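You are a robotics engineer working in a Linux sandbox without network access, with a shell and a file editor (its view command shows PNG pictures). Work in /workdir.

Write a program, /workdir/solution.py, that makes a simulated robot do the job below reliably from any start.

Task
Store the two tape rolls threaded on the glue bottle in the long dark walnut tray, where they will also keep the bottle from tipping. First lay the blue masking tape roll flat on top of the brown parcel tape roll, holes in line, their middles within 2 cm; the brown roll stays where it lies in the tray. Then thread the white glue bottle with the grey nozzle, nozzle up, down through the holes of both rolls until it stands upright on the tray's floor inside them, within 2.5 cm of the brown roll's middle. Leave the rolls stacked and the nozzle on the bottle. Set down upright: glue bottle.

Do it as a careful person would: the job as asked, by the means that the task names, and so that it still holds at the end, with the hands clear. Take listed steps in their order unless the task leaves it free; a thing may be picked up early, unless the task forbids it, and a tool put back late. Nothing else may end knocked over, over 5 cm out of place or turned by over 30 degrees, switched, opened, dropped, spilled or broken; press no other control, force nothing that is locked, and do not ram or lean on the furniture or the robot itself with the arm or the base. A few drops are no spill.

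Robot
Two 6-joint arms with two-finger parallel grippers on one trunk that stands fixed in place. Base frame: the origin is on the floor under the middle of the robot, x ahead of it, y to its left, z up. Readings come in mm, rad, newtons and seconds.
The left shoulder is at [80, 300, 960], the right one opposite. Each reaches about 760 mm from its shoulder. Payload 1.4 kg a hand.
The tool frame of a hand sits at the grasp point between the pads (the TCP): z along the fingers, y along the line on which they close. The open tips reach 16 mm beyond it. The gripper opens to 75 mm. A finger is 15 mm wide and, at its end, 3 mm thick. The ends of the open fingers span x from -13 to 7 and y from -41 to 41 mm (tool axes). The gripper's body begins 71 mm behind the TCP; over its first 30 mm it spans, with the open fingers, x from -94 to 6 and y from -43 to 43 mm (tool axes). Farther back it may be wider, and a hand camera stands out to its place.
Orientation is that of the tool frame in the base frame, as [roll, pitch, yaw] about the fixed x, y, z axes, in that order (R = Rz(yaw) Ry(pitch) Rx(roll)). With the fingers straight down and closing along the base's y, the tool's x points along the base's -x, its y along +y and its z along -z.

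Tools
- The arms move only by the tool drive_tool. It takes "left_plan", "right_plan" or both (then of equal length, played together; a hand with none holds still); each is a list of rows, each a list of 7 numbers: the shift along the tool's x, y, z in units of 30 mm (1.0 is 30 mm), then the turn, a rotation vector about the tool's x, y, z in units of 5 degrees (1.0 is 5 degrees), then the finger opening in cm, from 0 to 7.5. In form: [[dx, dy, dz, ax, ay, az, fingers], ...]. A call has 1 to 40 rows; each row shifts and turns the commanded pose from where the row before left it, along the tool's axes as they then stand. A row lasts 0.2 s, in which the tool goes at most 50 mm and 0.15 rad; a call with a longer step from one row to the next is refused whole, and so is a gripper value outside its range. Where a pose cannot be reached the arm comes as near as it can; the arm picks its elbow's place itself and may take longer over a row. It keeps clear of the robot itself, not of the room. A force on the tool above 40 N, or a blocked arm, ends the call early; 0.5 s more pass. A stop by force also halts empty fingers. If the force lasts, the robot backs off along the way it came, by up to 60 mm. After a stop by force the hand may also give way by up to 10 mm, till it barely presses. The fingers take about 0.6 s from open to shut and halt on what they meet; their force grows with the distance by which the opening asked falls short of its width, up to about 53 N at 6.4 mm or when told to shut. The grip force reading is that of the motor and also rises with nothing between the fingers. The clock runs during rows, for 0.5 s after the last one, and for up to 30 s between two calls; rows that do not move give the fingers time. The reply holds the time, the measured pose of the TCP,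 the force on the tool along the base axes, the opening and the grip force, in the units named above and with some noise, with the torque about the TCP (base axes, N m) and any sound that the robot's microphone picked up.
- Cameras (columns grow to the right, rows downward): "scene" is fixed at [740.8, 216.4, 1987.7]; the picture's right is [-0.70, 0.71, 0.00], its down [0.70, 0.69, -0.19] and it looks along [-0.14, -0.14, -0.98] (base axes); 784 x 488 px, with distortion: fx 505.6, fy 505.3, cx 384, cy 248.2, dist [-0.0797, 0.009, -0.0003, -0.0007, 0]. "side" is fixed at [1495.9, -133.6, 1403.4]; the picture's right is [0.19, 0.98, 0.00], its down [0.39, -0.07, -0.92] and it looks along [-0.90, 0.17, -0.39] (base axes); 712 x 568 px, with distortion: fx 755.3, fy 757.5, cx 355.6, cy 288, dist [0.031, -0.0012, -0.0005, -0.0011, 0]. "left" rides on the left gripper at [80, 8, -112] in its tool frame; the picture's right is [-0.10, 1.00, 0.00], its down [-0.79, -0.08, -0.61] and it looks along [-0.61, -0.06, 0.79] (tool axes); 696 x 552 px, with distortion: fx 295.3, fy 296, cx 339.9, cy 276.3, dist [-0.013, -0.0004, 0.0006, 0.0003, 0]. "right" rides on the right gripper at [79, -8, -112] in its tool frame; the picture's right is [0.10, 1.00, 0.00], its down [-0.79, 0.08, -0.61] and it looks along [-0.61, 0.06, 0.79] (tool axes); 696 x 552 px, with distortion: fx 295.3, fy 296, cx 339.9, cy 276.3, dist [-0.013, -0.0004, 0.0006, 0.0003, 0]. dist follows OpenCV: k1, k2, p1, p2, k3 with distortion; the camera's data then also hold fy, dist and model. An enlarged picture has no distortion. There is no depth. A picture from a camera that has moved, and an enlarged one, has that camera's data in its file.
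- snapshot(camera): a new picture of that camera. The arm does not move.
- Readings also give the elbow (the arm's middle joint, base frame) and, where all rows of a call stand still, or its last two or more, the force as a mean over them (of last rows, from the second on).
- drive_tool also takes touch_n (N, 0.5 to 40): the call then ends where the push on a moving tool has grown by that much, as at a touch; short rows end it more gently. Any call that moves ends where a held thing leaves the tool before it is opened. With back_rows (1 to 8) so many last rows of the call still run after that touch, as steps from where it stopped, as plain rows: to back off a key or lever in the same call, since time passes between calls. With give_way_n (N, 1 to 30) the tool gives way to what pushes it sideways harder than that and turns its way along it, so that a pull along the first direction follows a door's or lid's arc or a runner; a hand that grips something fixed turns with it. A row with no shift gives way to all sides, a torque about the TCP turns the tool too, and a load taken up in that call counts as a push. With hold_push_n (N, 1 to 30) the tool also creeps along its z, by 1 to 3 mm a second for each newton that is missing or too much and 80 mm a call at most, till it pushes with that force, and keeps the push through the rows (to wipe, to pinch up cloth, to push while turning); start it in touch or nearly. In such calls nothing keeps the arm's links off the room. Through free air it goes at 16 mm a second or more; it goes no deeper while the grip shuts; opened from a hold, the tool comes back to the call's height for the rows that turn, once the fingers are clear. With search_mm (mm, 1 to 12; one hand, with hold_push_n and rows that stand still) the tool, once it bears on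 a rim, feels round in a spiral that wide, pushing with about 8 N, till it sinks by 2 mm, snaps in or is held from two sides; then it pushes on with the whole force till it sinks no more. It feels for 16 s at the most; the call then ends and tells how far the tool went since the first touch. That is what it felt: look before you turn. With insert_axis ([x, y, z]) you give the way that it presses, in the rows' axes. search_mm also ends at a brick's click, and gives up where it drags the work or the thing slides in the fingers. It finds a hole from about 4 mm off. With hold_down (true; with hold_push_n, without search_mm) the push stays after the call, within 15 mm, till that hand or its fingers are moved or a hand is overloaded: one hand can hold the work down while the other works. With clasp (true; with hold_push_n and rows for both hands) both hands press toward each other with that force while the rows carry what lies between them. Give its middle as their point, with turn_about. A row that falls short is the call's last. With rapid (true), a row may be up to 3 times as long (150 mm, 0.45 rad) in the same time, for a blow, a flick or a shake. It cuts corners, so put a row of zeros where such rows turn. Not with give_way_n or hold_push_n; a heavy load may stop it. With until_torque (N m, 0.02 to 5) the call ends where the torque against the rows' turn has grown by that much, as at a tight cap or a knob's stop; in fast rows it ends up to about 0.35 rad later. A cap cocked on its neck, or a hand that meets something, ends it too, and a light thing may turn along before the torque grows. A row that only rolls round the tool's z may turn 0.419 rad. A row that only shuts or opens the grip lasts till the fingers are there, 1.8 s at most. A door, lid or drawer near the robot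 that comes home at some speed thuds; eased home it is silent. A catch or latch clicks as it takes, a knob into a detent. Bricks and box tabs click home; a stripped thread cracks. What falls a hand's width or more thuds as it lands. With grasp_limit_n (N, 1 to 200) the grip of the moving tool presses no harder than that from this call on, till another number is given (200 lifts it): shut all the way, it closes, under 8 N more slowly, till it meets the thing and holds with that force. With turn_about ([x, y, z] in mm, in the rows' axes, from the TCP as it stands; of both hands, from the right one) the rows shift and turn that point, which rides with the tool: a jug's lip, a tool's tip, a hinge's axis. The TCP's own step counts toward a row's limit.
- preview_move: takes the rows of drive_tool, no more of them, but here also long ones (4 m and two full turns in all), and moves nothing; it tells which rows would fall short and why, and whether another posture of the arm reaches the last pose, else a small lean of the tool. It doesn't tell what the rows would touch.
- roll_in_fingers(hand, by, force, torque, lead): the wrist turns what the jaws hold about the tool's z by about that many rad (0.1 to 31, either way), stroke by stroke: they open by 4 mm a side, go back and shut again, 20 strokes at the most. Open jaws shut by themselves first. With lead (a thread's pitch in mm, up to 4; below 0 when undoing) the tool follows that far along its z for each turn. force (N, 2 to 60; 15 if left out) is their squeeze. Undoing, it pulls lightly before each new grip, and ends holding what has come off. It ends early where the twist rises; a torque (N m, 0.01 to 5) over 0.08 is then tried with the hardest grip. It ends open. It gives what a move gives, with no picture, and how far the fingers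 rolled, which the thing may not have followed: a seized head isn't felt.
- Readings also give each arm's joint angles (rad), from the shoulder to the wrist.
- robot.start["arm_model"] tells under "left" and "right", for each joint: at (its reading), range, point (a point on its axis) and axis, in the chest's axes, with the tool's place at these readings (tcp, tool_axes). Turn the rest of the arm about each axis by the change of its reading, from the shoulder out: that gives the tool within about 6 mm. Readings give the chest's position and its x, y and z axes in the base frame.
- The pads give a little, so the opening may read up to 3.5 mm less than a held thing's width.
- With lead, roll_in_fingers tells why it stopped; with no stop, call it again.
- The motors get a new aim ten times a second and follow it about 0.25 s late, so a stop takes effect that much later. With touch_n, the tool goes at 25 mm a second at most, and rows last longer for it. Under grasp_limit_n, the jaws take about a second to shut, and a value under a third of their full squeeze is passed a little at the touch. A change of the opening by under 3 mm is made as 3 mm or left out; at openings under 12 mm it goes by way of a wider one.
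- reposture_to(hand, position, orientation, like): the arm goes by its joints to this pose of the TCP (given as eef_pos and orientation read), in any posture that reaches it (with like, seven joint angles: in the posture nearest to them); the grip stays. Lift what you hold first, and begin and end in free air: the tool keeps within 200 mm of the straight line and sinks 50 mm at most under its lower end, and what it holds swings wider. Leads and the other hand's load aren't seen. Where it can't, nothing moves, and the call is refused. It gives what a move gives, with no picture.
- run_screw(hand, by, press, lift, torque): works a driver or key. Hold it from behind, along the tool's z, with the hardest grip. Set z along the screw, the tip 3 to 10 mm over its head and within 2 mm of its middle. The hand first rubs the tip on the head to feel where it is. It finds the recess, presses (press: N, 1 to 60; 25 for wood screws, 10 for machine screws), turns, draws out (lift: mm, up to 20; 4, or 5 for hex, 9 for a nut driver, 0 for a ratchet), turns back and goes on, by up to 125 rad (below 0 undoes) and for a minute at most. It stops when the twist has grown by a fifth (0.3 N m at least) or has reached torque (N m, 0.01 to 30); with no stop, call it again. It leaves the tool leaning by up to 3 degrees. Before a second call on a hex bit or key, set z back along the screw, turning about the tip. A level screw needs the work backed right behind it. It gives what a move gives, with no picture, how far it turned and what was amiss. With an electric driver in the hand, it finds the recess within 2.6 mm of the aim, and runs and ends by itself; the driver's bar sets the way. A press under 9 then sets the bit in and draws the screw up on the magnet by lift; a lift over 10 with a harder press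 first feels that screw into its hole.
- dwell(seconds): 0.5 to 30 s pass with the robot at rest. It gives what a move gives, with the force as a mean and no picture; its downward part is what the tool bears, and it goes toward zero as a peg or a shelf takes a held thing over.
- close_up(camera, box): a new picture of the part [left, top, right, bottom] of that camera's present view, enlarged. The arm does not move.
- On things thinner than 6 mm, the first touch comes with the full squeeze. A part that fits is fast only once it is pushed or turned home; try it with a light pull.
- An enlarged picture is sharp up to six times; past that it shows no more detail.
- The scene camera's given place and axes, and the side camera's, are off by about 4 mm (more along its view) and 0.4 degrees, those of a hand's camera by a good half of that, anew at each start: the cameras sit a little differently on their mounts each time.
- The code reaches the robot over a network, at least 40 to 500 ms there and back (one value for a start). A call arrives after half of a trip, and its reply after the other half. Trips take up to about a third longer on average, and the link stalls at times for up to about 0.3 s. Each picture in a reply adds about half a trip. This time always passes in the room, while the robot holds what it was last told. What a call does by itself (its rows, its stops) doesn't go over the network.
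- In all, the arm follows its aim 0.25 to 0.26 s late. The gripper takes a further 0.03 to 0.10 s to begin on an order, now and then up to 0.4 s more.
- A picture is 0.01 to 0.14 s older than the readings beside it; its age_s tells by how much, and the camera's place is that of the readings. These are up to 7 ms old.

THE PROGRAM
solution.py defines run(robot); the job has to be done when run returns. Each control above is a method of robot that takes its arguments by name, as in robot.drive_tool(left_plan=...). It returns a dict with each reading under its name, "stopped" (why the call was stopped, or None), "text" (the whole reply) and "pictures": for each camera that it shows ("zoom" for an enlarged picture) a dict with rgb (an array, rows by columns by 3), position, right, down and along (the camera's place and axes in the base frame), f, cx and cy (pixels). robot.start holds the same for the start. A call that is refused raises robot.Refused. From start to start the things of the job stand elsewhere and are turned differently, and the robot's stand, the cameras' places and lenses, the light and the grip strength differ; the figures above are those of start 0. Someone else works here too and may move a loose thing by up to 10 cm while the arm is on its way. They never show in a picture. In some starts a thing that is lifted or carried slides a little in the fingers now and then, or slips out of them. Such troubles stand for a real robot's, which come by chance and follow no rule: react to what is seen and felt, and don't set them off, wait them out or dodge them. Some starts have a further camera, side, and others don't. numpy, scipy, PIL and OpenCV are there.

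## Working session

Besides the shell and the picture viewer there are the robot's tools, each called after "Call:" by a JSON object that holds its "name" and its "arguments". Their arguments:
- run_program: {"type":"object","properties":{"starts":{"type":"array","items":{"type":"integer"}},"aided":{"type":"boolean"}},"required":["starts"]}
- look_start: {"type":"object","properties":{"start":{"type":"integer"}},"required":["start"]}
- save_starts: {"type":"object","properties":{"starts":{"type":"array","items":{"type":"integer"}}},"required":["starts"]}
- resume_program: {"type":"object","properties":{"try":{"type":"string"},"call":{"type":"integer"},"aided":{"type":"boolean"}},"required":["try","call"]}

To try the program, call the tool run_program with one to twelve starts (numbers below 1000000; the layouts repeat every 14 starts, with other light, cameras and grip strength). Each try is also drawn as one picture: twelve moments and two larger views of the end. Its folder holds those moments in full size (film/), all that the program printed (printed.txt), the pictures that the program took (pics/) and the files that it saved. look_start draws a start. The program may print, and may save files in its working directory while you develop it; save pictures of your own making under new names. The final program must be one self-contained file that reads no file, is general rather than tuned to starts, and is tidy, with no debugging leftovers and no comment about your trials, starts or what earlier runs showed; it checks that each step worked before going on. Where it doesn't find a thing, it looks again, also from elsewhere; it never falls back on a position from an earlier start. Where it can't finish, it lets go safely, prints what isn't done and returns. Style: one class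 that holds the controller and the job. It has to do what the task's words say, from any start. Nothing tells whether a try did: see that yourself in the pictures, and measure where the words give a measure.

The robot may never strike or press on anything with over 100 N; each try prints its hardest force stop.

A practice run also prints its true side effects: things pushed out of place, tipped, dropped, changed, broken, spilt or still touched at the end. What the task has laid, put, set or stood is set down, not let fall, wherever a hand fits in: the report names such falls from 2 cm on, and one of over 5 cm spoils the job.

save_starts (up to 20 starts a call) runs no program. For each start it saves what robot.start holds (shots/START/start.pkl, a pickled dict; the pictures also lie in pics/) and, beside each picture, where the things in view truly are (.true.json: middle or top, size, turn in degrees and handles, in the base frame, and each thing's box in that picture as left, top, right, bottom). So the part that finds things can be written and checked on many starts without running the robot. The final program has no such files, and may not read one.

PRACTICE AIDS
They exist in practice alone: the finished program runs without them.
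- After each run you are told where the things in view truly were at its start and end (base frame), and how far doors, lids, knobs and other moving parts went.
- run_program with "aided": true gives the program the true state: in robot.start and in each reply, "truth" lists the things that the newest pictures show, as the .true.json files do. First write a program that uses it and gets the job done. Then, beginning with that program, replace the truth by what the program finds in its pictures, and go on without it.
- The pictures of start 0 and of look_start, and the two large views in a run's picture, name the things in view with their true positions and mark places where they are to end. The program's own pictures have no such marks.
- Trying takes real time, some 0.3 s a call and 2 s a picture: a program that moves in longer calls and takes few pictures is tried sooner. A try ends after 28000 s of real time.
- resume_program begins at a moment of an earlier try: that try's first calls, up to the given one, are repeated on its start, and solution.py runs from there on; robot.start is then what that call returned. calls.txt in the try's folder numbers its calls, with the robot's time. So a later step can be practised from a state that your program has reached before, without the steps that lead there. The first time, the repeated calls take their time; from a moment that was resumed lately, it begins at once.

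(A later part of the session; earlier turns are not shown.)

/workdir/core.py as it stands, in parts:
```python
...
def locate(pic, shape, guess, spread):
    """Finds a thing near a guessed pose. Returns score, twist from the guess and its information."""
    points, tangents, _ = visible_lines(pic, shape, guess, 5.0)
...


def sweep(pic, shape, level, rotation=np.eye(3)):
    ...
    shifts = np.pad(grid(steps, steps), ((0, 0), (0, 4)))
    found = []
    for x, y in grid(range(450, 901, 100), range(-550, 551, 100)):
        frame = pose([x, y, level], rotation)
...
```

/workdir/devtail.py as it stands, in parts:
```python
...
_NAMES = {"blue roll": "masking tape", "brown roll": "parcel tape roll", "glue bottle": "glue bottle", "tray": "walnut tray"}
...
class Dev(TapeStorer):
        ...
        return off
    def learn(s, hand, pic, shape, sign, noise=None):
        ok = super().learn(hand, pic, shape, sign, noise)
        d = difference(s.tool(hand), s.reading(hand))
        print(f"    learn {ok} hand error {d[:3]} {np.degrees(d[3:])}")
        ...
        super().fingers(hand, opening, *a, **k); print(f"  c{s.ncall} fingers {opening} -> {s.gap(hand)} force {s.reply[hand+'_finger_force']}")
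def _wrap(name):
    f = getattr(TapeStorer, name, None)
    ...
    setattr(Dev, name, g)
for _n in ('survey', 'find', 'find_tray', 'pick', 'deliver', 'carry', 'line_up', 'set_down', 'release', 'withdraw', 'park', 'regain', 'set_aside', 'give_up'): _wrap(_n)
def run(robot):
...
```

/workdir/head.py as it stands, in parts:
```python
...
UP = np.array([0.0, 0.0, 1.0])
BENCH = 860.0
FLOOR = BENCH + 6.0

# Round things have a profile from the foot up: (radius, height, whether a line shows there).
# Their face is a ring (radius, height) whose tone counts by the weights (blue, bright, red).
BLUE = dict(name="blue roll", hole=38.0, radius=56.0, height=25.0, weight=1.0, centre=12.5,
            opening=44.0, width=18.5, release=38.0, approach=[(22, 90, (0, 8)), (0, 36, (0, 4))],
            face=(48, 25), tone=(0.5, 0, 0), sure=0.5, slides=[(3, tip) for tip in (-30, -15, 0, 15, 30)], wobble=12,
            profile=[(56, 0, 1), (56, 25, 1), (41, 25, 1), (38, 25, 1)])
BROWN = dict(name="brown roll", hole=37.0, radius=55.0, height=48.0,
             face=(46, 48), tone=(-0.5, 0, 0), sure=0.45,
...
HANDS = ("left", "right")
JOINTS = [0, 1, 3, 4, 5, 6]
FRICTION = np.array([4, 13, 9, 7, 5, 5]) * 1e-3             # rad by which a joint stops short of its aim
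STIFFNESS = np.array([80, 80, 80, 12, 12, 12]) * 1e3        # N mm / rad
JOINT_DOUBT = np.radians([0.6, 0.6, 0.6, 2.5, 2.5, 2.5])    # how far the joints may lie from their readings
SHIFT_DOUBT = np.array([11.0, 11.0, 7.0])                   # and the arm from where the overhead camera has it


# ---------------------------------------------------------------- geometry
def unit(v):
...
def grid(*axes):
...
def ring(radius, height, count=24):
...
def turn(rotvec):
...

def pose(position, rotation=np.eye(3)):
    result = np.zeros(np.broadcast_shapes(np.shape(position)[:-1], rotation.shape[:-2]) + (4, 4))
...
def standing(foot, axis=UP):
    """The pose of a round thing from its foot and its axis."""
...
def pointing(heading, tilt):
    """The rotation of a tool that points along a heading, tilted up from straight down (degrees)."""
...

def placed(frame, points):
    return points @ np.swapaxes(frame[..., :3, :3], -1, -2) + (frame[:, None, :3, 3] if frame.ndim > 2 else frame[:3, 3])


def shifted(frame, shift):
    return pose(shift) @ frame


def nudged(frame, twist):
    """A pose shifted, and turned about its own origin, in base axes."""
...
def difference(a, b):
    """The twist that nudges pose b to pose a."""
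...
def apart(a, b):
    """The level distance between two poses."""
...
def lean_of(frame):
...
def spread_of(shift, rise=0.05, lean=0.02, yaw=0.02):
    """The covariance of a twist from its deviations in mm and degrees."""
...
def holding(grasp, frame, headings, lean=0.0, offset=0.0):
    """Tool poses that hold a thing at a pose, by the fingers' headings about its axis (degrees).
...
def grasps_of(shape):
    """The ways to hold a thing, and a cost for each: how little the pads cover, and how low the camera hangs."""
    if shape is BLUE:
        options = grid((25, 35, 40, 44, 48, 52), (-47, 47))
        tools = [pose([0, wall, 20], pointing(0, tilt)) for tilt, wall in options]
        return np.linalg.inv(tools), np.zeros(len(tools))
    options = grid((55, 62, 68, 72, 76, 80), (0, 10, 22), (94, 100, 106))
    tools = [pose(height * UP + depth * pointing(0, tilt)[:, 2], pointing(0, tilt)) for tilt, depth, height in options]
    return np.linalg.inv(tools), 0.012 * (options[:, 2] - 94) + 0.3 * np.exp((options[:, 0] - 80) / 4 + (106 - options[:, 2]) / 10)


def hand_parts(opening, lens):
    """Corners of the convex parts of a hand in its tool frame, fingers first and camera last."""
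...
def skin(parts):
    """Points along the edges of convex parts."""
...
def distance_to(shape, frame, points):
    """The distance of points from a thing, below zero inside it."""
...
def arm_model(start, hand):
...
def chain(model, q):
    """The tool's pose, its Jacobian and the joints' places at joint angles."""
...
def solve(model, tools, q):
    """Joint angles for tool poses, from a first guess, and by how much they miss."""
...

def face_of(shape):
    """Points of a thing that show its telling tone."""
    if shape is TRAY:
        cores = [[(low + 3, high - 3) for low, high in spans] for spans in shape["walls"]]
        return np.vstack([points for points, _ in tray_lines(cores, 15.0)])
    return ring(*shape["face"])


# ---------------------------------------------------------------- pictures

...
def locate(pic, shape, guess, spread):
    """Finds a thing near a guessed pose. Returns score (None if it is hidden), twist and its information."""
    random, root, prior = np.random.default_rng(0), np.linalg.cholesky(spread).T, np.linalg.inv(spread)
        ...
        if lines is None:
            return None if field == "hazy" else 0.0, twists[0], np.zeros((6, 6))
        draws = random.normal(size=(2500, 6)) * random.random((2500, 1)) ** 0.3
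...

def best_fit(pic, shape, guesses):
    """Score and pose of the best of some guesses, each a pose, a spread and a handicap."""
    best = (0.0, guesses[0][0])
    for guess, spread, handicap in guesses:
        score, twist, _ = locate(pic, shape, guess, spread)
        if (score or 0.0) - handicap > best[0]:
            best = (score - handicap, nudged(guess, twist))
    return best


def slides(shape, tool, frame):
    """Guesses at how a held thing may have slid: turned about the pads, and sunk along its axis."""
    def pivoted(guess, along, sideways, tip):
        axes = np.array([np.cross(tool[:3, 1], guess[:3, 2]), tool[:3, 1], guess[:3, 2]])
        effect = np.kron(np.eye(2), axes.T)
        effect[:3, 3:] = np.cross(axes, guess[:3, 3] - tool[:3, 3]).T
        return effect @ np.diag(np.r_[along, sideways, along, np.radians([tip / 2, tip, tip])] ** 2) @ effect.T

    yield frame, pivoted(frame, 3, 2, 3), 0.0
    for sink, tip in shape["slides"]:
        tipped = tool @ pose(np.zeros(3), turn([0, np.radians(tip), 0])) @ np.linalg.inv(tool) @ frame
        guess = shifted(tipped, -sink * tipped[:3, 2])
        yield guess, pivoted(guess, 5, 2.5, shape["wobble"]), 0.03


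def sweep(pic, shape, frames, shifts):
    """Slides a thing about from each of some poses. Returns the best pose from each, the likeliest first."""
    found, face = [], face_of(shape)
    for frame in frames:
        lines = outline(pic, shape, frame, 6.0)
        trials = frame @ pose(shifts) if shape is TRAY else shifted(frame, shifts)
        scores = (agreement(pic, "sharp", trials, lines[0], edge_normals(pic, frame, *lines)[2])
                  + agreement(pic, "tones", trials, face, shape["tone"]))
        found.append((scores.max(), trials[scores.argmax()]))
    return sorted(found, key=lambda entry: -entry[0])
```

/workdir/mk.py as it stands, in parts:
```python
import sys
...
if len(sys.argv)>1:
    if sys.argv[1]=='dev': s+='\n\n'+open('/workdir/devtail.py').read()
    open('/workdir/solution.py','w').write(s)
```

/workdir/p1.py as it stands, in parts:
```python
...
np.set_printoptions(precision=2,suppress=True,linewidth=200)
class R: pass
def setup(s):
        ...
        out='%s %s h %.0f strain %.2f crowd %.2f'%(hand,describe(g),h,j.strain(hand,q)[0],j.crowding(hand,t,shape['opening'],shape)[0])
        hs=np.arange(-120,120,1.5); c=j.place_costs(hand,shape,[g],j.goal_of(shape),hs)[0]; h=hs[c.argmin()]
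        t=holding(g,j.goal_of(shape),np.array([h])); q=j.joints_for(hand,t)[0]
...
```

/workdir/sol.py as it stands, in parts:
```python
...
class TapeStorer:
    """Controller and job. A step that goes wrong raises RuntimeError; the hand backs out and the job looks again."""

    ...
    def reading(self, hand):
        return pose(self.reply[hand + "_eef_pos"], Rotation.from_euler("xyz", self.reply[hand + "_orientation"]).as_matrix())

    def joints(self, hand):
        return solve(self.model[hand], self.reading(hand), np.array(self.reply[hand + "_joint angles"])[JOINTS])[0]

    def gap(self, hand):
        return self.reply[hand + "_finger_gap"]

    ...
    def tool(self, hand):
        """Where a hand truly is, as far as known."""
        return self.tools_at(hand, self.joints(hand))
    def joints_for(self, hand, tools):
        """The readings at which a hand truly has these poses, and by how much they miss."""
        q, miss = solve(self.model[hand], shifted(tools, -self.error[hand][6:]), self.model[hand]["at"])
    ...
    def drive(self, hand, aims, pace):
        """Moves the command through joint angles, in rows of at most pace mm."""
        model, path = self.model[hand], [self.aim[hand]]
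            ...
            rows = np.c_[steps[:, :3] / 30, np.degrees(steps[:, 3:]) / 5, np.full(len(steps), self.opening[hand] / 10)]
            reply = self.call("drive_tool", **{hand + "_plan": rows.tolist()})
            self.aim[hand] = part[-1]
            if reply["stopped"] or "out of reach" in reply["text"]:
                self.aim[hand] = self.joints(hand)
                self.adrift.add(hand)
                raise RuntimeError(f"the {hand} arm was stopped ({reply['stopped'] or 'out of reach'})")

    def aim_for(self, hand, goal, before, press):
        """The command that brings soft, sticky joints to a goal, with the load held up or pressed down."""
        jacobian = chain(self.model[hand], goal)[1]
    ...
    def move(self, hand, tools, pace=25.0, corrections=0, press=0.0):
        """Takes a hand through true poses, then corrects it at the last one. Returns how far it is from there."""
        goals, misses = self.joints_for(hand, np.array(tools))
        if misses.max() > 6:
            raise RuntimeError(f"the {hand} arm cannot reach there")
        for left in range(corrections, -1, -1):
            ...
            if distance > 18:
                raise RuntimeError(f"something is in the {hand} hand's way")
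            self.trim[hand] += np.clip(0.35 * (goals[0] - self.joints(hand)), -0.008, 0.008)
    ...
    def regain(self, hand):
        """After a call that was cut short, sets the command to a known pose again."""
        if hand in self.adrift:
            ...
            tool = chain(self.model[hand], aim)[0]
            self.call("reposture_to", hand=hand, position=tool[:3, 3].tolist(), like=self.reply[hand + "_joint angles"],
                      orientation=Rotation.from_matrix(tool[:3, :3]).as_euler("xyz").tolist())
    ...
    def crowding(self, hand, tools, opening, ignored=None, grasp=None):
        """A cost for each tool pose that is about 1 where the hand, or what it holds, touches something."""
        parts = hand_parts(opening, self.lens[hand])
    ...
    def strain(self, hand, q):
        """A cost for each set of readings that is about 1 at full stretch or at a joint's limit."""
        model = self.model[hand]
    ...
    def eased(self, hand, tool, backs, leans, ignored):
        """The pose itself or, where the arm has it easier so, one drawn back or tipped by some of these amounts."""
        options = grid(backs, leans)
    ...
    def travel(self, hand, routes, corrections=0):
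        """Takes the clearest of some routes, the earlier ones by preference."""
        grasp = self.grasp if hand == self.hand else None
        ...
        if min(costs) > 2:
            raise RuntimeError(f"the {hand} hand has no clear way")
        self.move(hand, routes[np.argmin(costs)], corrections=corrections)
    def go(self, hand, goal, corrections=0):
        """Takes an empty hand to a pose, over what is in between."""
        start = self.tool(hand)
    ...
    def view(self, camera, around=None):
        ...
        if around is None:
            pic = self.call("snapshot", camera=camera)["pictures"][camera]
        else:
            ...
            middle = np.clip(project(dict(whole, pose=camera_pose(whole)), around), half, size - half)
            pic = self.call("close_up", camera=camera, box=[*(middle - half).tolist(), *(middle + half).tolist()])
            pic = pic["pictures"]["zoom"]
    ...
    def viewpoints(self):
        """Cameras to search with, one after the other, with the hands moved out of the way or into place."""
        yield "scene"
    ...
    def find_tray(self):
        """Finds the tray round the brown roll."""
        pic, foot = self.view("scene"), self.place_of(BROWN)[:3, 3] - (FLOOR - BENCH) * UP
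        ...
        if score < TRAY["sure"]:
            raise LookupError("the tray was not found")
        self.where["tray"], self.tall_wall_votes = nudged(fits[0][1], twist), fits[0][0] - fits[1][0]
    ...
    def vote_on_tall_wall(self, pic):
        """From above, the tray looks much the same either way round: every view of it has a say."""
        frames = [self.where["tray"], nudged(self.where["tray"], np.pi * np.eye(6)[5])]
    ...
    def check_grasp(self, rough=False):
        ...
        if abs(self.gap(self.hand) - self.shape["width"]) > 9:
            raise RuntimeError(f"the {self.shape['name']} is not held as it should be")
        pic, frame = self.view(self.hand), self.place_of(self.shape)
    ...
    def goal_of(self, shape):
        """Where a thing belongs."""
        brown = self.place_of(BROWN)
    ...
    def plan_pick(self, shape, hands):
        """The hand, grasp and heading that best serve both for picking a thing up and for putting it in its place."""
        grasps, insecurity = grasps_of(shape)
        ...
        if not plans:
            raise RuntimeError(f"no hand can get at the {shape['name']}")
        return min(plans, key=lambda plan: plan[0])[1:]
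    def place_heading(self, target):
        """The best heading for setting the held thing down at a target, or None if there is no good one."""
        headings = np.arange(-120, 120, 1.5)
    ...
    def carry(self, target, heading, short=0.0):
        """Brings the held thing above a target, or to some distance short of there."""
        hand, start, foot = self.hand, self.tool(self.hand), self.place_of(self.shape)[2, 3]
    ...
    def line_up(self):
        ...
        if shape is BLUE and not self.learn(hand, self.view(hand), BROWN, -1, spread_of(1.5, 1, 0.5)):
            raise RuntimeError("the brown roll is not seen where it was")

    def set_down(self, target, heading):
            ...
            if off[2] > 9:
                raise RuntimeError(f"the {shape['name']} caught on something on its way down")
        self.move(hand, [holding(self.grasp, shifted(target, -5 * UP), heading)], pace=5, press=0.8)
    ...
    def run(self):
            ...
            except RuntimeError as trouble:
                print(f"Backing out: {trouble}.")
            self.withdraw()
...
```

View /workdir/start0/pics/000_scene.png

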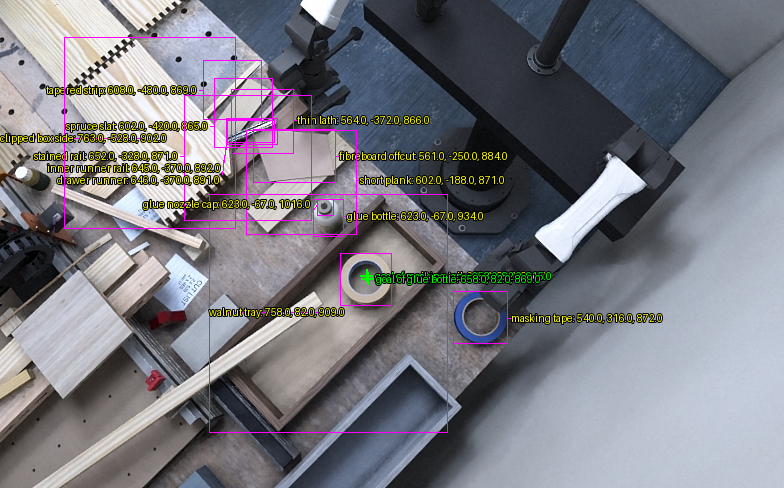

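View /workdir/start0/pics/000_side.png

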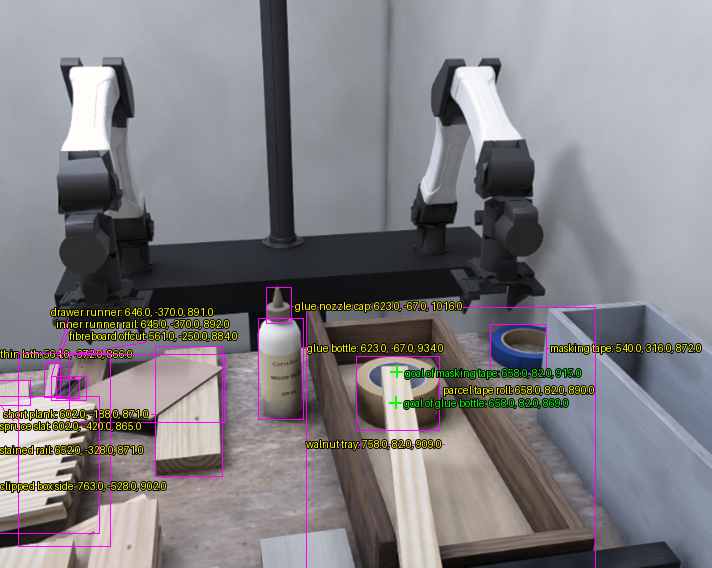

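```bash
cd /workdir && cp head.py head_v1.py && cp body.py body_v1.py && python3 - <<'EOF'
s=open('head.py').read()
a=s.index('# Round things have a profile'); b=s.index('BLURS = ')
s=s[:a]+'''# A round thing's profile runs from the foot up: (radius, height, whether a line shows there).
# Its faces are rings (radius, height, tone) whose tone counts by the weights (blue, bright, red).
# A fit to a picture holds from the score "sure" on, and in the hand from "held" on.
# The hand approaches by stages (back, up, leans). It sets down by stages (up, greatest lean), in place or aside.
BLUE = dict(name="blue roll", hole=38.0, radius=56.0, height=25.0, weight=1.0, centre=12.5,
            profile=[(56, 0, 1), (56, 25, 1), (41, 25, 1), (38, 25, 1)],
            faces=[(48, 25, (0.5, 0, 0)), (18, 25, (-0.4, 0, 0))], sure=0.5, held=0.62,
            opening=44.0, width=18.5, release=38.0, slides=[(3, tip) for tip in (-30, -15, 0, 15, 30)], wobble=12,
            approach=[(22, 90, (0, 8, 16)), (0, 36, (0, 4, 8)), (0, 0, (0,))],
            descent=[(32, 20), (10, 14), (-5, 12)], aside=[(35, 35), (10, 35), (-5, 35)])
BROWN = dict(name="brown roll", hole=37.0, radius=55.0, height=48.0,
             profile=[(54.3, 0, 1), (54.3, 48, 1), (37.5, 48, 1)], faces=[(46, 48, (-0.5, 0, 0))], sure=0.45)
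BOTTLE = dict(name="glue bottle", hole=-1.0, radius=27.0, height=176.0, weight=2.8, centre=65.0,
              profile=[(23.5, 0.3, 1), (27, 3.5, 0), (27, 25.7, 1), (27, 95.3, 1), (27, 111, 0), (22, 125.5, 0),
                       (12.5, 133.5, 0), (12.5, 135, 0), (14.5, 135, 1), (14.5, 151, 1), (6.8, 151.8, 1),
                       (6.5, 156, 0), (2.1, 176, 1)],
              faces=[(21, 126, (-0.5, 0.15, 0))], sure=0.35, held=0.33,
              opening=68.0, width=51.5, release=73.0, slides=[(sink, 0) for sink in range(0, 80, 12)], wobble=6,
              approach=[(160, 60, (0, -10, -20)), (70, 35, (0, -8)), (0, 20, (0, 3)), (0, 0, (0,))],
              descent=[(109, 12), (84, 8), (45, 5), (14, 4), (-5, 3)], aside=[(40, 12), (14, 8), (-5, 8)])
# The tray's walls as spans in x, y and z.
TRAY = dict(name="tray", tone=(0, 0, 2.5), sure=0.45,
            walls=[((-245, 245), (84.5, 100), (0, 70)), ((-245, -229.5), (-84.5, 84.5), (0, 70)),
                   ((229.5, 245), (-84.5, 84.5), (0, 70)), ((-245, 245), (-100, -84.5), (0, 97))])

ROUNDS = 14         # picks, at the most
AWKWARD = 2.0       # the cost from which a pose is too near to something, or too far for the arm
ELBOW_ROOM = 440.0  # how far to the side a hand goes, where the room is not known
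'''+s[b:]
s=s.replace('''SHIFT_DOUBT = np.array([11.0, 11.0, 7.0])                   # and the arm from where the overhead camera has it
''','''SHIFT_DOUBT = np.array([11.0, 11.0, 7.0])                   # and the arm from where the overhead camera has it
FULL_DOUBT = np.diag(np.r_[JOINT_DOUBT, SHIFT_DOUBT, np.zeros(6)] ** 2)
''')
s=s.replace('''def placed(frame, points):
    return points @ np.swapaxes(frame[..., :3, :3], -1, -2) + (frame[:, None, :3, 3] if frame.ndim > 2 else frame[:3, 3])
''','''def placed(frame, points):
    shift = frame[:, None, :3, 3] if frame.ndim > 2 else frame[:3, 3]
    return points @ np.swapaxes(frame[..., :3, :3], -1, -2) + shift


def middle_of(shape, frame):
    return placed(frame, shape["height"] / 2 * UP)
''')
s=s.replace('''        options = grid((25, 35, 40, 44, 48, 52), (-47, 47))
        tools = [pose([0, wall, 20], pointing(0, tilt)) for tilt, wall in options]
        return np.linalg.inv(tools), np.zeros(len(tools))
    options = grid((55, 62, 68, 72, 76, 80), (0, 10, 22), (94, 100, 106))
    tools = [pose(height * UP + depth * pointing(0, tilt)[:, 2], pointing(0, tilt)) for tilt, depth, height in options]
    return np.linalg.inv(tools), 0.012 * (options[:, 2] - 94) + 0.3 * np.exp((options[:, 0] - 80) / 4 + (106 - options[:, 2]) / 10)
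''','''        options = grid((10, 25, 35, 40, 44, 46, 48, 50, 52, 60), (-47, 47), (17, 20))
        tools = [pose([0, wall, height], pointing(0, tilt)) for tilt, wall, height in options]
        return np.linalg.inv(tools), 0.04 * (options[:, 2] - 17)
    options = grid((55, 62, 68, 72, 76, 80), (0, 10, 22), (94, 100, 106))
    tools = [pose(height * UP + depth * pointing(0, tilt)[:, 2], pointing(0, tilt)) for tilt, depth, height in options]
    tilts, _, heights = options.T
    return np.linalg.inv(tools), 0.012 * (heights - 94) + 0.3 * np.exp((tilts - 80) / 4 + (106 - heights) / 10)
''')
s=s.replace('''def face_of(shape):
    """Points of a thing that show its telling tone."""
    if shape is TRAY:
        cores = [[(low + 3, high - 3) for low, high in spans] for spans in shape["walls"]]
        return np.vstack([points for points, _ in tray_lines(cores, 15.0)])
    return ring(*shape["face"])
''','''def faces_of(shape):
    """Sets of points of a thing, each with the tone that tells it."""
    if shape is TRAY:
        cores = [[(low + 3, high - 3) for low, high in spans] for spans in shape["walls"]]
        return [(np.vstack([points for points, _ in tray_lines(cores, 15.0)]), shape["tone"])]
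    return [(ring(radius, height), tone) for radius, height, tone in shape["faces"]]
''')
s=s.replace('''    """Finds a thing near a guessed pose. Returns score (None if it is hidden), twist and its information."""''','''    """Finds a thing near a guessed pose. Returns score, twist from the guess and its information."""''')
s=s.replace('''            return None if field == "hazy" else 0.0, twists[0], np.zeros((6, 6))''','''            return 0.0, twists[0], np.zeros((6, 6))''')
a=s.index('def best_fit('); b=s.index('def slides(')
s=s[:a]+'''def best_fit(pic, shape, guesses):
    """Score and pose of the best of some guesses, each a pose, a spread and a handicap."""
    best = (0.0, None)
    for guess, spread, handicap in guesses:
        score, twist, _ = locate(pic, shape, guess, spread)
        if score - handicap > best[0] and has_tone(pic, shape, nudged(guess, twist)):
            best = (score - handicap, nudged(guess, twist))
        if best[0] > 0.8:
            break
    return best


def has_tone(pic, shape, frame):
    """Whether what shows at a pose is blue if, and only if, the thing is."""
    face = placed(frame, faces_of(shape)[0][0])
    face = face[visible(pic, shape, face)]
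    return len(face) < 3 or abs(sample(pic["tones"], project(pic, face)[None])[0, :, 0].mean() - (shape is BLUE)) < 0.65


def restings(shape, frame, eye, level, shift):
    """Guesses at how a thing rests along the sight line through a pose: flat on a level, or propped up."""
    def at(rise, axis):
        sight, half = middle_of(shape, frame) - eye, shape["height"] / 2
        return standing(eye + sight * (level + half + rise - eye[2]) / sight[2] - half * axis, axis)

    yield at(0, UP), spread_of(shift), 0.0
    if shape is not BROWN:
        yield at(15, UP), spread_of(shift + 3, 15, 6), 0.12
    if shape is BLUE:
        for axis in unit(ring(0.55, 1, 6)):
            yield at(35, axis), spread_of(shift + 5, 15, 12), 0.12


'''+s[b:]
s=s.replace('''    found, face = [], face_of(shape)
''','''    found = []
''')
s=s.replace('''        scores = (agreement(pic, "sharp", trials, lines[0], edge_normals(pic, frame, *lines)[2])
                  + agreement(pic, "tones", trials, face, shape["tone"]))
''','''        scores = agreement(pic, "sharp", trials, lines[0], edge_normals(pic, frame, *lines)[2])
        scores += sum(agreement(pic, "tones", trials, *face) for face in faces_of(shape))
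''')
open('head.py','w').write(s)
EOF
cat > body.py <<'EOF'

# ---------------------------------------------------------------- the job

class TapeStorer:
    """Controller and job. A step that goes wrong raises RuntimeError; the hand backs out and the job looks again."""

    def __init__(self, robot):
        self.robot, self.reply = robot, dict(robot.start)
        self.troubles = (RuntimeError, ValueError, robot.Refused)
        self.model = {hand: arm_model(robot.start, hand) for hand in HANDS}
        self.lens = {hand: np.linalg.inv(self.reading(hand)) @ camera_pose(robot.start["pictures"][hand])
                     for hand in HANDS}
        self.aim = {hand: self.joints(hand) for hand in HANDS}      # commanded joint angles
        self.trim = {hand: np.zeros(6) for hand in HANDS}
        self.opening = {hand: 74.0 for hand in HANDS}
        self.adrift = set()                                         # hands whose last call was cut short
        # A hand's error is six joint offsets and a shift; its doubt also covers the twist of the thing it is after.
        self.error = {hand: np.zeros(9) for hand in HANDS}
        self.doubt = {hand: FULL_DOUBT.copy() for hand in HANDS}
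        self.learnt_at = dict(self.aim)
        self.where, self.seen_by, self.spots = {}, {}, {}           # by name: pose, camera, places on the bench
        self.tall_wall_votes = 0.0
        self.hand = self.shape = None                               # the hand at work and the thing it is after
        self.grasp = self.grip = None                               # the held thing's pose in the tool, and the gap
        self.trail = []                                             # the way back out of a tight place
        self.stacked = self.threaded = False
        self.fallen = None                                          # a thing that has to be set down anew

    # ---- readings

    def call(self, tool, **arguments):
        reply = getattr(self.robot, tool)(**arguments)
        self.reply.update(reply)
        return reply

    def reading(self, hand):
        rotation = Rotation.from_euler("xyz", self.reply[hand + "_orientation"]).as_matrix()
        return pose(self.reply[hand + "_eef_pos"], rotation)

    def joints(self, hand):
        return solve(self.model[hand], self.reading(hand), np.array(self.reply[hand + "_joint angles"])[JOINTS])[0]

    def gap(self, hand):
        return self.reply[hand + "_finger_gap"]

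    def tools_at(self, hand, q):
        return shifted(chain(self.model[hand], q + self.error[hand][:6])[0], self.error[hand][6:])

    def tool(self, hand):
        """Where a hand truly is, as far as known."""
        return self.tools_at(hand, self.joints(hand))

    def joints_for(self, hand, tools):
        """The readings at which a hand truly has these poses, and by how much they miss."""
        q, miss = solve(self.model[hand], shifted(tools, -self.error[hand][6:]), self.model[hand]["at"])
        return q - self.error[hand][:6], miss

    def place_of(self, shape):
        if shape is self.shape and self.grasp is not None:
            return self.tool(self.hand) @ self.grasp
        return self.where[shape["name"]]

    def things(self):
        return [(shape, self.place_of(shape)) for shape in (TRAY, BROWN, BLUE, BOTTLE) if shape["name"] in self.where]

    def level_under(self, shape, frame):
        """The height of what would bear a thing at a place."""
        if shape is BROWN:
            return FLOOR
        if shape is BLUE and apart(frame, self.place_of(BROWN)) < 50:
            return FLOOR + BROWN["height"]
        inside = np.abs(placed(np.linalg.inv(self.place_of(TRAY)), frame[:3, 3])[:2]) < (240, 92)
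        return FLOOR if inside.all() else BENCH

    def clearance(self, shape):
        """How high a thing's lowest point is above what would bear it."""
        frame = self.place_of(shape)
        return frame[2, 3] - shape["radius"] * np.linalg.norm(frame[:2, 2]) - self.level_under(shape, frame)

    def is_flat(self, shape):
        return lean_of(self.place_of(shape)) < 3 and abs(self.clearance(shape)) < 5

    # ---- moving

    def drive(self, hand, aims, pace):
        """Moves the command through joint angles, in rows of at most pace mm."""
        model, path = self.model[hand], [self.aim[hand]]
        for aim in aims:
            tools = chain(model, np.linspace(path[-1], aim, 9))[0]
            steps = np.linalg.norm(difference(tools[1:], tools[:-1]).reshape(8, 2, 3), axis=2) / [pace, 0.1]
            path += list(np.linspace(path[-1], aim, int(8 * steps.max()) + 2)[1:])
        for first in range(0, len(path) - 1, 40):
            part = np.array(path[first:first + 41])
            tools = chain(model, part)[0]
            steps = difference(np.linalg.inv(tools[:-1]) @ tools[1:], np.eye(4))
            rows = np.c_[steps[:, :3] / 30, np.degrees(steps[:, 3:]) / 5, np.full(len(steps), self.opening[hand] / 10)]
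            reply = self.call("drive_tool", **{hand + "_plan": rows.tolist()})
            self.aim[hand] = part[-1]
            if reply["stopped"] or "out of reach" in reply["text"]:
                self.aim[hand] = self.joints(hand)
                self.adrift.add(hand)
                raise RuntimeError(f"the {hand} arm was stopped ({reply['stopped'] or 'out of reach'})")
            self.check_grip()

    def check_grip(self):
        if self.grasp is not None and abs(self.gap(self.hand) - self.grip) > 4.5:
            raise RuntimeError(f"the {self.shape['name']} has slipped")

    def aim_for(self, hand, goal, before, press):
        """The command that brings soft, sticky joints to a goal, with the load held up or pressed down."""
        jacobian = chain(self.model[hand], goal)[1]
        lift = -press * jacobian[2]
        if self.grasp is not None and not press:
            lever = self.tools_at(hand, goal)[:3, :3] @ placed(self.grasp, self.shape["centre"] * UP)
            lift = self.shape["weight"] * (jacobian[2] + np.cross(jacobian[3:].T, lever)[:, 2])
        aim = goal + lift / STIFFNESS + FRICTION * np.clip((goal - before) / 0.003, -1, 1) + self.trim[hand]
        return np.clip(aim, *self.model[hand]["limits"].T)

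    def move(self, hand, tools, pace=25.0, corrections=0, press=0.0):
        """Takes a hand through true poses, then corrects it at the last one. Returns how far it is from there."""
        goals, misses = self.joints_for(hand, np.array(tools))
        if misses.max() > 6:
            raise RuntimeError(f"the {hand} arm cannot reach there")
        for left in range(corrections, -1, -1):
            befores = [self.joints(hand), *goals[:-1]]
            self.drive(hand, [self.aim_for(hand, *pair, press) for pair in zip(goals, befores)], pace)
            goals = goals[-1:]
            off = difference(self.tool(hand), self.tools_at(hand, goals[0]))
            distance = np.linalg.norm(off[:3])
            if not left or distance < 1.6 and np.linalg.norm(off[3:]) < 0.012:
                break
            if distance > 18:
                raise RuntimeError(f"something is in the {hand} hand's way")
            self.trim[hand] += np.clip(0.35 * (goals[0] - self.joints(hand)), -0.008, 0.008)
        return off[:3]

    def fingers(self, hand, opening):
        self.opening[hand] = opening
        self.call("drive_tool", **{hand + "_plan": [[0, 0, 0, 0, 0, 0, opening / 10]] * 4})

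    def regain(self, hand):
        """After a call that was cut short, sets the command to a known pose again."""
        if hand in self.adrift:
            self.adrift.discard(hand)
            q = self.joints(hand)
            aim = self.aim_for(hand, q, q, 0.0)
            tool = chain(self.model[hand], aim)[0]
            self.call("reposture_to", hand=hand, position=tool[:3, 3].tolist(), like=self.reply[hand + "_joint angles"],
                      orientation=Rotation.from_matrix(tool[:3, :3]).as_euler("xyz").tolist())
            self.aim[hand] = aim

    # ---- choosing poses

    def crowding(self, hand, tools, opening, ignored=None, grasp=None):
        """A cost for each tool pose that is about 1 where the hand, or what it holds, touches something."""
        parts = hand_parts(opening, self.lens[hand])
        groups = [(skin(parts[:2]), 12, 12), (skin(parts[2:]), -8, 0)]      # points, leeway to the bench, to a roll
        if grasp is not None:
            heights = np.linspace(0, ignored["height"], 6)
            groups.append((placed(grasp, np.vstack([ring(ignored["radius"], z) for z in heights])), 0, 0))
        cost = 0.0
        for points, to_bench, to_roll in groups:
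            points = placed(tools, points)
            gaps = [points[..., 2].min(-1) - BENCH + to_bench, ELBOW_ROOM - np.abs(points[..., 1]).max(-1)]
            gaps += [distance_to(shape, frame, points).min(-1) + to_roll * shape["name"].endswith("roll")
                     for shape, frame in self.things() if shape is not ignored]
            cost += np.exp(-np.maximum(gaps, -20) / 7).sum(0)
        return cost

    def strain(self, hand, q):
        """A cost for each set of readings that is about 1 at full stretch or at a joint's limit."""
        model = self.model[hand]
        places = chain(model, q)[2]
        slack = model["reach"] - np.linalg.norm(places[:, 3] - places[:, 1], axis=1)
        margin = np.delete(np.minimum(q - model["limits"][:, 0], model["limits"][:, 1] - q), 2, axis=1).min(1)
        return np.exp(-slack / 6) + np.exp(-np.maximum(margin, -0.1) / 0.05)

    def cost(self, hand, tools, opening, ignored):
        model, cost = self.model[hand], np.full(len(tools), 99.0)
        wrists = placed(tools, np.array([[-44.0, 0, -200]]))[:, 0]
        near = np.flatnonzero((np.linalg.norm(wrists - model["points"][1], axis=1) < model["reach"] + 100)
                              & (wrists[:, 2] > BENCH + 60))
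        if len(near):
            q, miss = self.joints_for(hand, tools[near])
            near, q = near[miss < 1], q[miss < 1]
        if len(near):
            cost[near] = self.strain(hand, q) + self.crowding(hand, tools[near], opening, ignored)
        return cost

    def askew(self, hand, frame, headings):
        """A cost for each heading: a hand comes in from its own side by preference, where least is unknown."""
        way = frame[:2, 3] - self.model[hand]["points"][1, :2]
        return 0.2 * (((headings - np.degrees(np.arctan2(way[1], way[0])) + 180) % 360 - 180) / 60) ** 2

    def eased(self, hand, tool, backs, leans, ignored):
        """The pose itself or, where the arm has it easier so, one drawn back or tipped by some of these amounts."""
        options = grid(backs, leans)
        back = unit((self.model[hand]["points"][1] - tool[:3, 3]) * [1, 1, 0])
        tools = nudged(tool, np.c_[options[:, :1] * back, -np.radians(options[:, 1:]) * tool[:3, 1]])
        costs = self.cost(hand, tools, self.width(hand), ignored) + np.abs(options) @ [0.004, 0.015]
        return tools[costs.argmin()]

    def width(self, hand):
        return self.opening[hand] or self.gap(hand)

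    def travel(self, hand, routes, corrections=0):
        """Takes the clearest of some routes, the earlier ones by preference."""
        ignored, plans = None if self.grasp is None else self.shape, []
        for index, route in enumerate(routes):
            goals, misses = self.joints_for(hand, np.array(route))
            stations = [self.joints(hand), *goals]
            tools = self.tools_at(hand, np.vstack([np.linspace(a, b, 16) for a, b in zip(stations, stations[1:])]))
            crowding = self.crowding(hand, tools, self.width(hand), ignored, self.grasp)
            steps = np.linalg.norm(np.diff(tools[:, :3, 3], axis=0), axis=1)
            if misses.max() < 3 and crowding.max() < crowding[0] + AWKWARD:
                plans.append((crowding.max() + crowding[1:] @ steps / 60 + 0.05 * index, index))
        if not plans:
            raise RuntimeError(f"the {hand} hand has no clear way")
        if self.grasp is not None:
            self.call("dwell", seconds=0.5)                         # a fresh reading of the grip
            self.check_grip()
        self.move(hand, routes[min(plans)[1]], corrections=corrections)

    def go(self, hand, goal):
        """Takes an empty hand to a pose, over what is in between."""
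        start = self.tool(hand)
        middle = nudged(start, difference(goal, start) / 2)
        routes = [[self.eased(hand, shifted(tool, max(0, height - tool[2, 3]) * UP), (0, 40), (0, 15, 30), None)
                   for tool in (start, middle)] + [goal] for height in BENCH + np.array([120, 160, 210])]
        self.travel(hand, routes)

    def park(self, hand, inward=0.0):
        shoulder = self.model[hand]["points"][1]
        side = np.sign(shoulder[1])
        self.trim[hand] = np.zeros(6)
        self.go(hand, pose([shoulder[0] + 260 - inward / 2, shoulder[1] - side * inward, BENCH + 90],
                           pointing(-side * inward / 5, 15)))

    # ---- looking

    def view(self, camera, around=None):
        """A new picture; that of a fixed camera is enlarged about a point if one is given."""
        if around is None or camera in HANDS:
            pic = self.call("snapshot", camera=camera)["pictures"][camera]
        else:
            whole = self.robot.start["pictures"][camera]
            size = np.array(whole["rgb"].shape[1::-1])
            half = size * min(0.5, 150 * whole["f"] / np.linalg.norm(around - whole["position"]) / size[1])
            middle = np.clip(project(dict(whole, pose=camera_pose(whole)), around), half, size - half)
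            pic = self.call("close_up", camera=camera, box=[*(middle - half).tolist(), *(middle + half).tolist()])
            pic = pic["pictures"]["zoom"]
        parts, cube = [], grid(*[(-30, 30)] * 3)
        for hand in HANDS:
            own = hand_parts(self.gap(hand), self.lens[hand])
            parts += [placed(self.tool(hand), corners) for corners in (own[:5] if hand == camera else own)]
            places = chain(self.model[hand], self.joints(hand))[2]
            parts.append(np.vstack([cube + places[2], cube + places[3]]))
        correction = self.tool(camera) @ np.linalg.inv(self.reading(camera)) if camera in HANDS else np.eye(4)
        return prepared(pic, correction, parts, self.things())

    def learn(self, pic, shape, noise=None, slacks=(0,)):
        """Updates the working hand's error from where a thing shows; either it or the camera rides on the hand.

        Without a noise of its own, the thing is the one that the hand is after, and its pose is updated too.
        Each slack is a try with that much of the first doubt back. Returns whether the thing was made out.
        """
        hand, frame = self.hand, self.place_of(shape)
        q, sign = self.joints(hand), 1 if shape is self.shape and self.grasp is not None else -1
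        drift = (0.08 * JOINT_DOUBT) ** 2 + (0.7 * JOINT_DOUBT * (q - self.learnt_at[hand])) ** 2
        effect = np.c_[chain(self.model[hand], q + self.error[hand][:6])[1], np.eye(6, 3)]
        effect[:3] += np.cross(effect[3:].T, frame[:3, 3] - self.tool(hand)[:3, 3]).T
        effect = np.c_[sign * effect, np.eye(6) * (noise is None)]
        for slack in slacks:
            doubt = self.doubt[hand] + np.diag(np.r_[drift, np.full(3, 0.5), np.zeros(6)]) + slack * FULL_DOUBT
            spread = effect @ doubt @ effect.T + (0 if noise is None else noise)
            score, twist, information = locate(pic, shape, frame, spread)
            if score >= shape["sure"] + 0.1 * slack:
                gain = doubt @ effect.T @ np.linalg.inv(spread)
                self.error[hand], self.learnt_at[hand] = self.error[hand] + (gain @ twist)[:9], q
                self.doubt[hand] = doubt - gain @ (spread - np.linalg.inv(np.linalg.inv(spread) + information)) @ gain.T
                if noise is None:
                    self.where[shape["name"]] = nudged(frame, (gain @ twist)[9:])
                return True
        return False

    def examine(self, shape, frame, camera, shift):
        """Looks closely for a thing at rest near a pose. Returns score, pose and camera."""
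        pic = self.view(camera, middle_of(shape, frame))
        guesses = restings(shape, frame, pic["pose"][:3, 3], self.level_under(shape, frame), shift)
        return *best_fit(pic, shape, guesses), camera

    def has_moved(self, shape):
        """Whether the overhead camera has a view of a thing's place, and the thing is not there."""
        frame = self.place_of(shape)
        pic = self.view("scene", middle_of(shape, frame))
        if self.seen_by[shape["name"]] != "scene" or visible_outline(pic, shape, frame, 6.0) is None:
            return False
        score, found = best_fit(pic, shape, [(frame, spread_of(3), 0.0)])
        return score < shape["sure"] - 0.1 or apart(found, frame) > 6

    def viewpoints(self):
        """Cameras to search with, one after the other, with the hands moved out of the way or into place."""
        yield "scene"
        for inward in (130.0, 0.0):
            for hand in HANDS:
                self.park(hand, inward)
            yield "scene"
        if "side" in self.robot.start["pictures"]:
            yield "side"
        for hand in HANDS:
            shoulder = self.model[hand]["points"][1]
            self.go(hand, pose([shoulder[0] + 370, shoulder[1] * 0.85, BENCH + 200], pointing(0, 40)))
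            yield hand
            self.park(hand)

    def candidates(self, shape, camera):
        """The few places on the whole bench that look most like a thing."""
        steps, level, frames = np.arange(-50, 50, 2.5), FLOOR if shape is BROWN else BENCH, []
        cells = pose(grid(range(450, 901, 100), range(-550, 551, 100), [level]))
        for _, frame in sweep(self.view(camera), shape, cells, grid(steps, steps, [0])):
            if all(apart(frame, other) > 45 for other in frames):
                frames.append(frame)
        return frames[:5]

    def find(self, shape):
        """Looks for a thing where it was last and, if it is not plainly there, all over the bench."""
        name, plainly = shape["name"], shape["sure"] + 0.2
        last = self.where.pop(name, None)
        fits = [] if last is None else [self.examine(shape, last, "scene", 5)]
        for camera in self.viewpoints():
            for frame in () if fits and fits[0][0] > plainly else self.candidates(shape, camera):
                fits.append(self.examine(shape, frame, "scene", 3 if camera == "scene" else 12))
                if camera != "scene" and fits[-1][0] < shape["sure"]:
                    fits.append(self.examine(shape, frame, camera, 3))
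                if fits[-1][0] > plainly:
                    break
            score, frame, camera = max(fits, key=lambda fit: fit[0])
            if score >= shape["sure"]:
                self.where[name], self.seen_by[name] = frame, camera
                if self.is_flat(shape) and frame[2, 3] < FLOOR - 3:
                    self.spots.setdefault(name, []).append(pose([*frame[:2, 3], BENCH]))
                return
        raise LookupError(f"the {name} was not found")

    def find_tray(self):
        """Finds the tray round the brown roll."""
        self.where.pop("tray", None)
        foot, steps = self.place_of(BROWN)[:3, 3] - (FLOOR - BENCH) * UP, np.arange(-10, 10.1, 1)
        for camera in self.viewpoints():
            pic, fits = self.view(camera), []
            frame = sweep(pic, TRAY, pose(foot, turn(np.outer(np.radians(np.arange(0, 360, 3)), UP))),
                          grid(range(-174, 175, 6), range(-30, 31, 6), [0]))[0][1]
            for flip in (0, 180):
                yaws = np.outer(np.radians(flip + np.arange(-2, 2.1, 0.5)), np.eye(6)[5])
                fits.append(sweep(pic, TRAY, nudged(frame, yaws), grid(steps, steps, [0]))[0])
            close = self.view("scene", foot)
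            score, twist, _ = locate(close, TRAY, fits[0][1], spread_of(1.5 if camera == "scene" else 12, yaw=0.3))
            if score >= TRAY["sure"]:
                self.where["tray"], self.tall_wall_votes = nudged(fits[0][1], twist), fits[0][0] - fits[1][0]
                return self.vote_on_tall_wall(close)
        raise LookupError("the tray was not found")

    def vote_on_tall_wall(self, pic):
        """From above, the tray looks much the same either way round: every view of it has a say."""
        frames = [self.where["tray"], nudged(self.where["tray"], np.pi * np.eye(6)[5])]
        scores = [locate(pic, TRAY, frame, spread_of(2, 2, 0.3, 1))[0] for frame in frames]
        self.tall_wall_votes += scores[0] - scores[1] if min(scores) else 0.0
        if self.tall_wall_votes < 0:
            self.where["tray"], self.tall_wall_votes = frames[1], -self.tall_wall_votes

    def see_grasp(self):
        """Sees in the hand's camera how the thing sits in the fingers. Returns whether it was made out."""
        hand, shape, pic = self.hand, self.shape, self.view(self.hand)
        score, frame = best_fit(pic, shape, slides(shape, self.tool(hand), self.place_of(shape)))
        self.grip = self.gap(hand)
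        if score >= shape["held"]:
            self.grasp = np.linalg.inv(self.tool(hand)) @ frame
        return score >= shape["held"]

    def check_grasp(self):
        seen = self.see_grasp()
        if abs(self.grip - self.shape["width"]) > 5:
            raise RuntimeError(f"the {self.shape['name']} is not held as it should be")
        return seen

    # ---- planning

    def goal_of(self, shape):
        """Where a thing belongs."""
        brown = self.place_of(BROWN)
        if shape is BLUE:
            return shifted(brown, BROWN["height"] * UP)
        return pose([*(brown[:2, 3] + self.place_of(BLUE)[:2, 3]) / 2, FLOOR])

    def pick_costs(self, hand, shape, grasps, headings):
        """Costs of taking a thing up, by grasp and heading."""
        frame = self.place_of(shape)
        tools = np.concatenate([holding(grasp, frame, headings) for grasp in grasps])
        costs = self.cost(hand, tools, shape["opening"], shape)
        able = np.flatnonzero(costs < AWKWARD)
        for back, rise, _ in shape["approach"][:-2] if len(able) else ():
            shifts = rise * UP - back * unit(tools[able, :3, 2] * [1, 1, 0])
            costs[able] += 0.5 * self.crowding(hand, shifted(tools[able], shifts), shape["opening"], shape)
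        return costs.reshape(len(grasps), -1) + self.askew(hand, frame, headings)

    def place_costs(self, hand, shape, grasps, headings):
        """Costs of putting a thing in its place, by grasp and heading."""
        costs = 0.0
        for share, rise, lean in ((1.0, 0, 0), (0.5, shape["descent"][0][0], 8)):
            frame = shifted(self.goal_of(shape), rise * UP)
            tools = np.concatenate([holding(grasp, frame, headings, lean) for grasp in grasps])
            costs += share * self.cost(hand, tools, shape["release"], shape)
        return costs.reshape(len(grasps), -1)

    def plan_pick(self, shape, hands):
        """The hand, grasp and heading that best serve both for picking a thing up and for putting it in its place."""
        (grasps, insecurity), headings, plans = grasps_of(shape), np.arange(-120, 120, 4.0), []
        for hand in hands:
            picks = self.pick_costs(hand, shape, grasps, headings)
            able = np.flatnonzero(picks.min(1) < 0.75 * AWKWARD)
            if len(able):
                places = np.minimum(self.place_costs(hand, shape, grasps[able], headings).min(1), 2 * AWKWARD)
                totals = picks[able].min(1) + insecurity[able] + places
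                best = able[totals.argmin()]
                far = np.linalg.norm(self.place_of(shape)[:2, 3] - self.model[hand]["points"][1, :2])
                plans.append((totals.min() + 0.001 * far, hand, grasps[best], headings[picks[best].argmin()]))
        if not plans:
            raise RuntimeError(f"no hand can get at the {shape['name']}")
        return min(plans, key=lambda plan: plan[0])[1:]

    def stages(self, target):
        return self.shape["aside" if target[2, 3] < FLOOR else "descent"]

    def hoverings(self, target, headings, rise, limit):
        """Tool poses that hold the thing above a target, by heading and lean, and their costs."""
        headings, leans = grid(headings, np.linspace(-limit, limit, 9)).T
        rises = rise + self.shape["radius"] * np.abs(np.sin(np.radians(leans)))
        tools = shifted(holding(self.grasp, target, headings, leans), np.outer(rises, UP))
        return tools, self.cost(self.hand, tools, self.shape["release"], self.shape) + 0.5 * np.abs(leans) / limit

    def over(self, target, heading, rise, limit):
        """The tool pose that holds the thing above a target, leaning no more than room and reach call for."""
        tools, costs = self.hoverings(target, [heading], rise, limit)
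        return tools[costs.argmin()]

    def heading_for(self, target):
        """The best heading for setting the held thing down at a target, or None if there is no good one."""
        headings, stages = np.arange(-100, 100, 2.0), self.stages(target)
        first, last = (self.hoverings(target, headings, rise, limit)[1].reshape(-1, 9).min(1)
                       for rise, limit in (stages[0], (0, stages[-1][1])))
        costs = 0.5 * first + last + (target[2, 3] < FLOOR) * self.askew(self.hand, target, headings)
        return headings[costs.argmin()] if costs.min() < AWKWARD else None

    # ---- steps

    def pick(self, shape):
        """Closes in on a thing by stages, with a look at each, takes it and lifts it."""
        name = shape["name"]
        hand, grasp, heading = self.plan_pick(shape, HANDS)
        self.hand, self.shape, self.opening[hand] = hand, shape, shape["opening"]

        def approach(back, rise, leans):
            tool = holding(grasp, self.place_of(shape), heading, offset=[-back, 0, rise])
            return self.eased(hand, tool, [0], leans, shape)

        self.go(hand, approach(*shape["approach"][0]))
        if self.has_moved(shape):
            raise RuntimeError(f"the {name} is no longer where it was")
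        shift = 1.2 if self.seen_by[name] == "scene" else 15
        self.doubt[hand][9:], self.doubt[hand][:, 9:] = 0, 0
        self.doubt[hand][9:, 9:] = spread_of(shift, 0.5, 0.2) if self.is_flat(shape) else spread_of(shift + 3, 12, 5)
        if not self.learn(self.view(hand), shape, slacks=(0, 1)):
            raise RuntimeError(f"the {hand} hand's camera does not see the {name} where it should be")
        self.vote_on_tall_wall(self.view(hand))
        _, grasp, heading = self.plan_pick(shape, [hand])
        for index, stage in enumerate(shape["approach"]):
            self.trail.append(self.tool(hand))
            off = self.move(hand, [approach(*stage)], pace=(25, 25, 10, 8)[index], corrections=(0, 2, 2, 1)[index])
            if not self.learn(self.view(hand), shape) and self.has_moved(shape):
                raise RuntimeError(f"the {name} is no longer where it was")
        if np.abs(off).max() > 7:
            raise RuntimeError(f"the {hand} hand did not get round the {name}")
        tool = holding(grasp, self.place_of(shape), heading)
        if np.linalg.norm(difference(self.tool(hand), tool)[:3]) > 3:
            self.move(hand, [tool], pace=8)
        self.fingers(hand, 0)
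        if abs(self.gap(hand) - shape["width"]) > 5:
            self.fingers(hand, shape["opening"])
            raise RuntimeError(f"the fingers did not close on the {name}")
        self.grasp, self.trail = np.linalg.inv(self.tool(hand)) @ self.place_of(shape), []
        self.check_grasp()
        self.move(hand, [self.eased(hand, shifted(self.tool(hand), 35 * UP), (0, 5), (0, 3, 6), shape)], pace=12)
        self.check_grasp()

    def carry(self, target, heading, short=0.0):
        """Brings the held thing above a target, or to some distance short of there."""
        hand, start, foot = self.hand, self.tool(self.hand), self.place_of(self.shape)[2, 3]
        rise, limit = self.stages(target)[0]
        target = shifted(target, -short * pointing(heading, 90)[:, 2])
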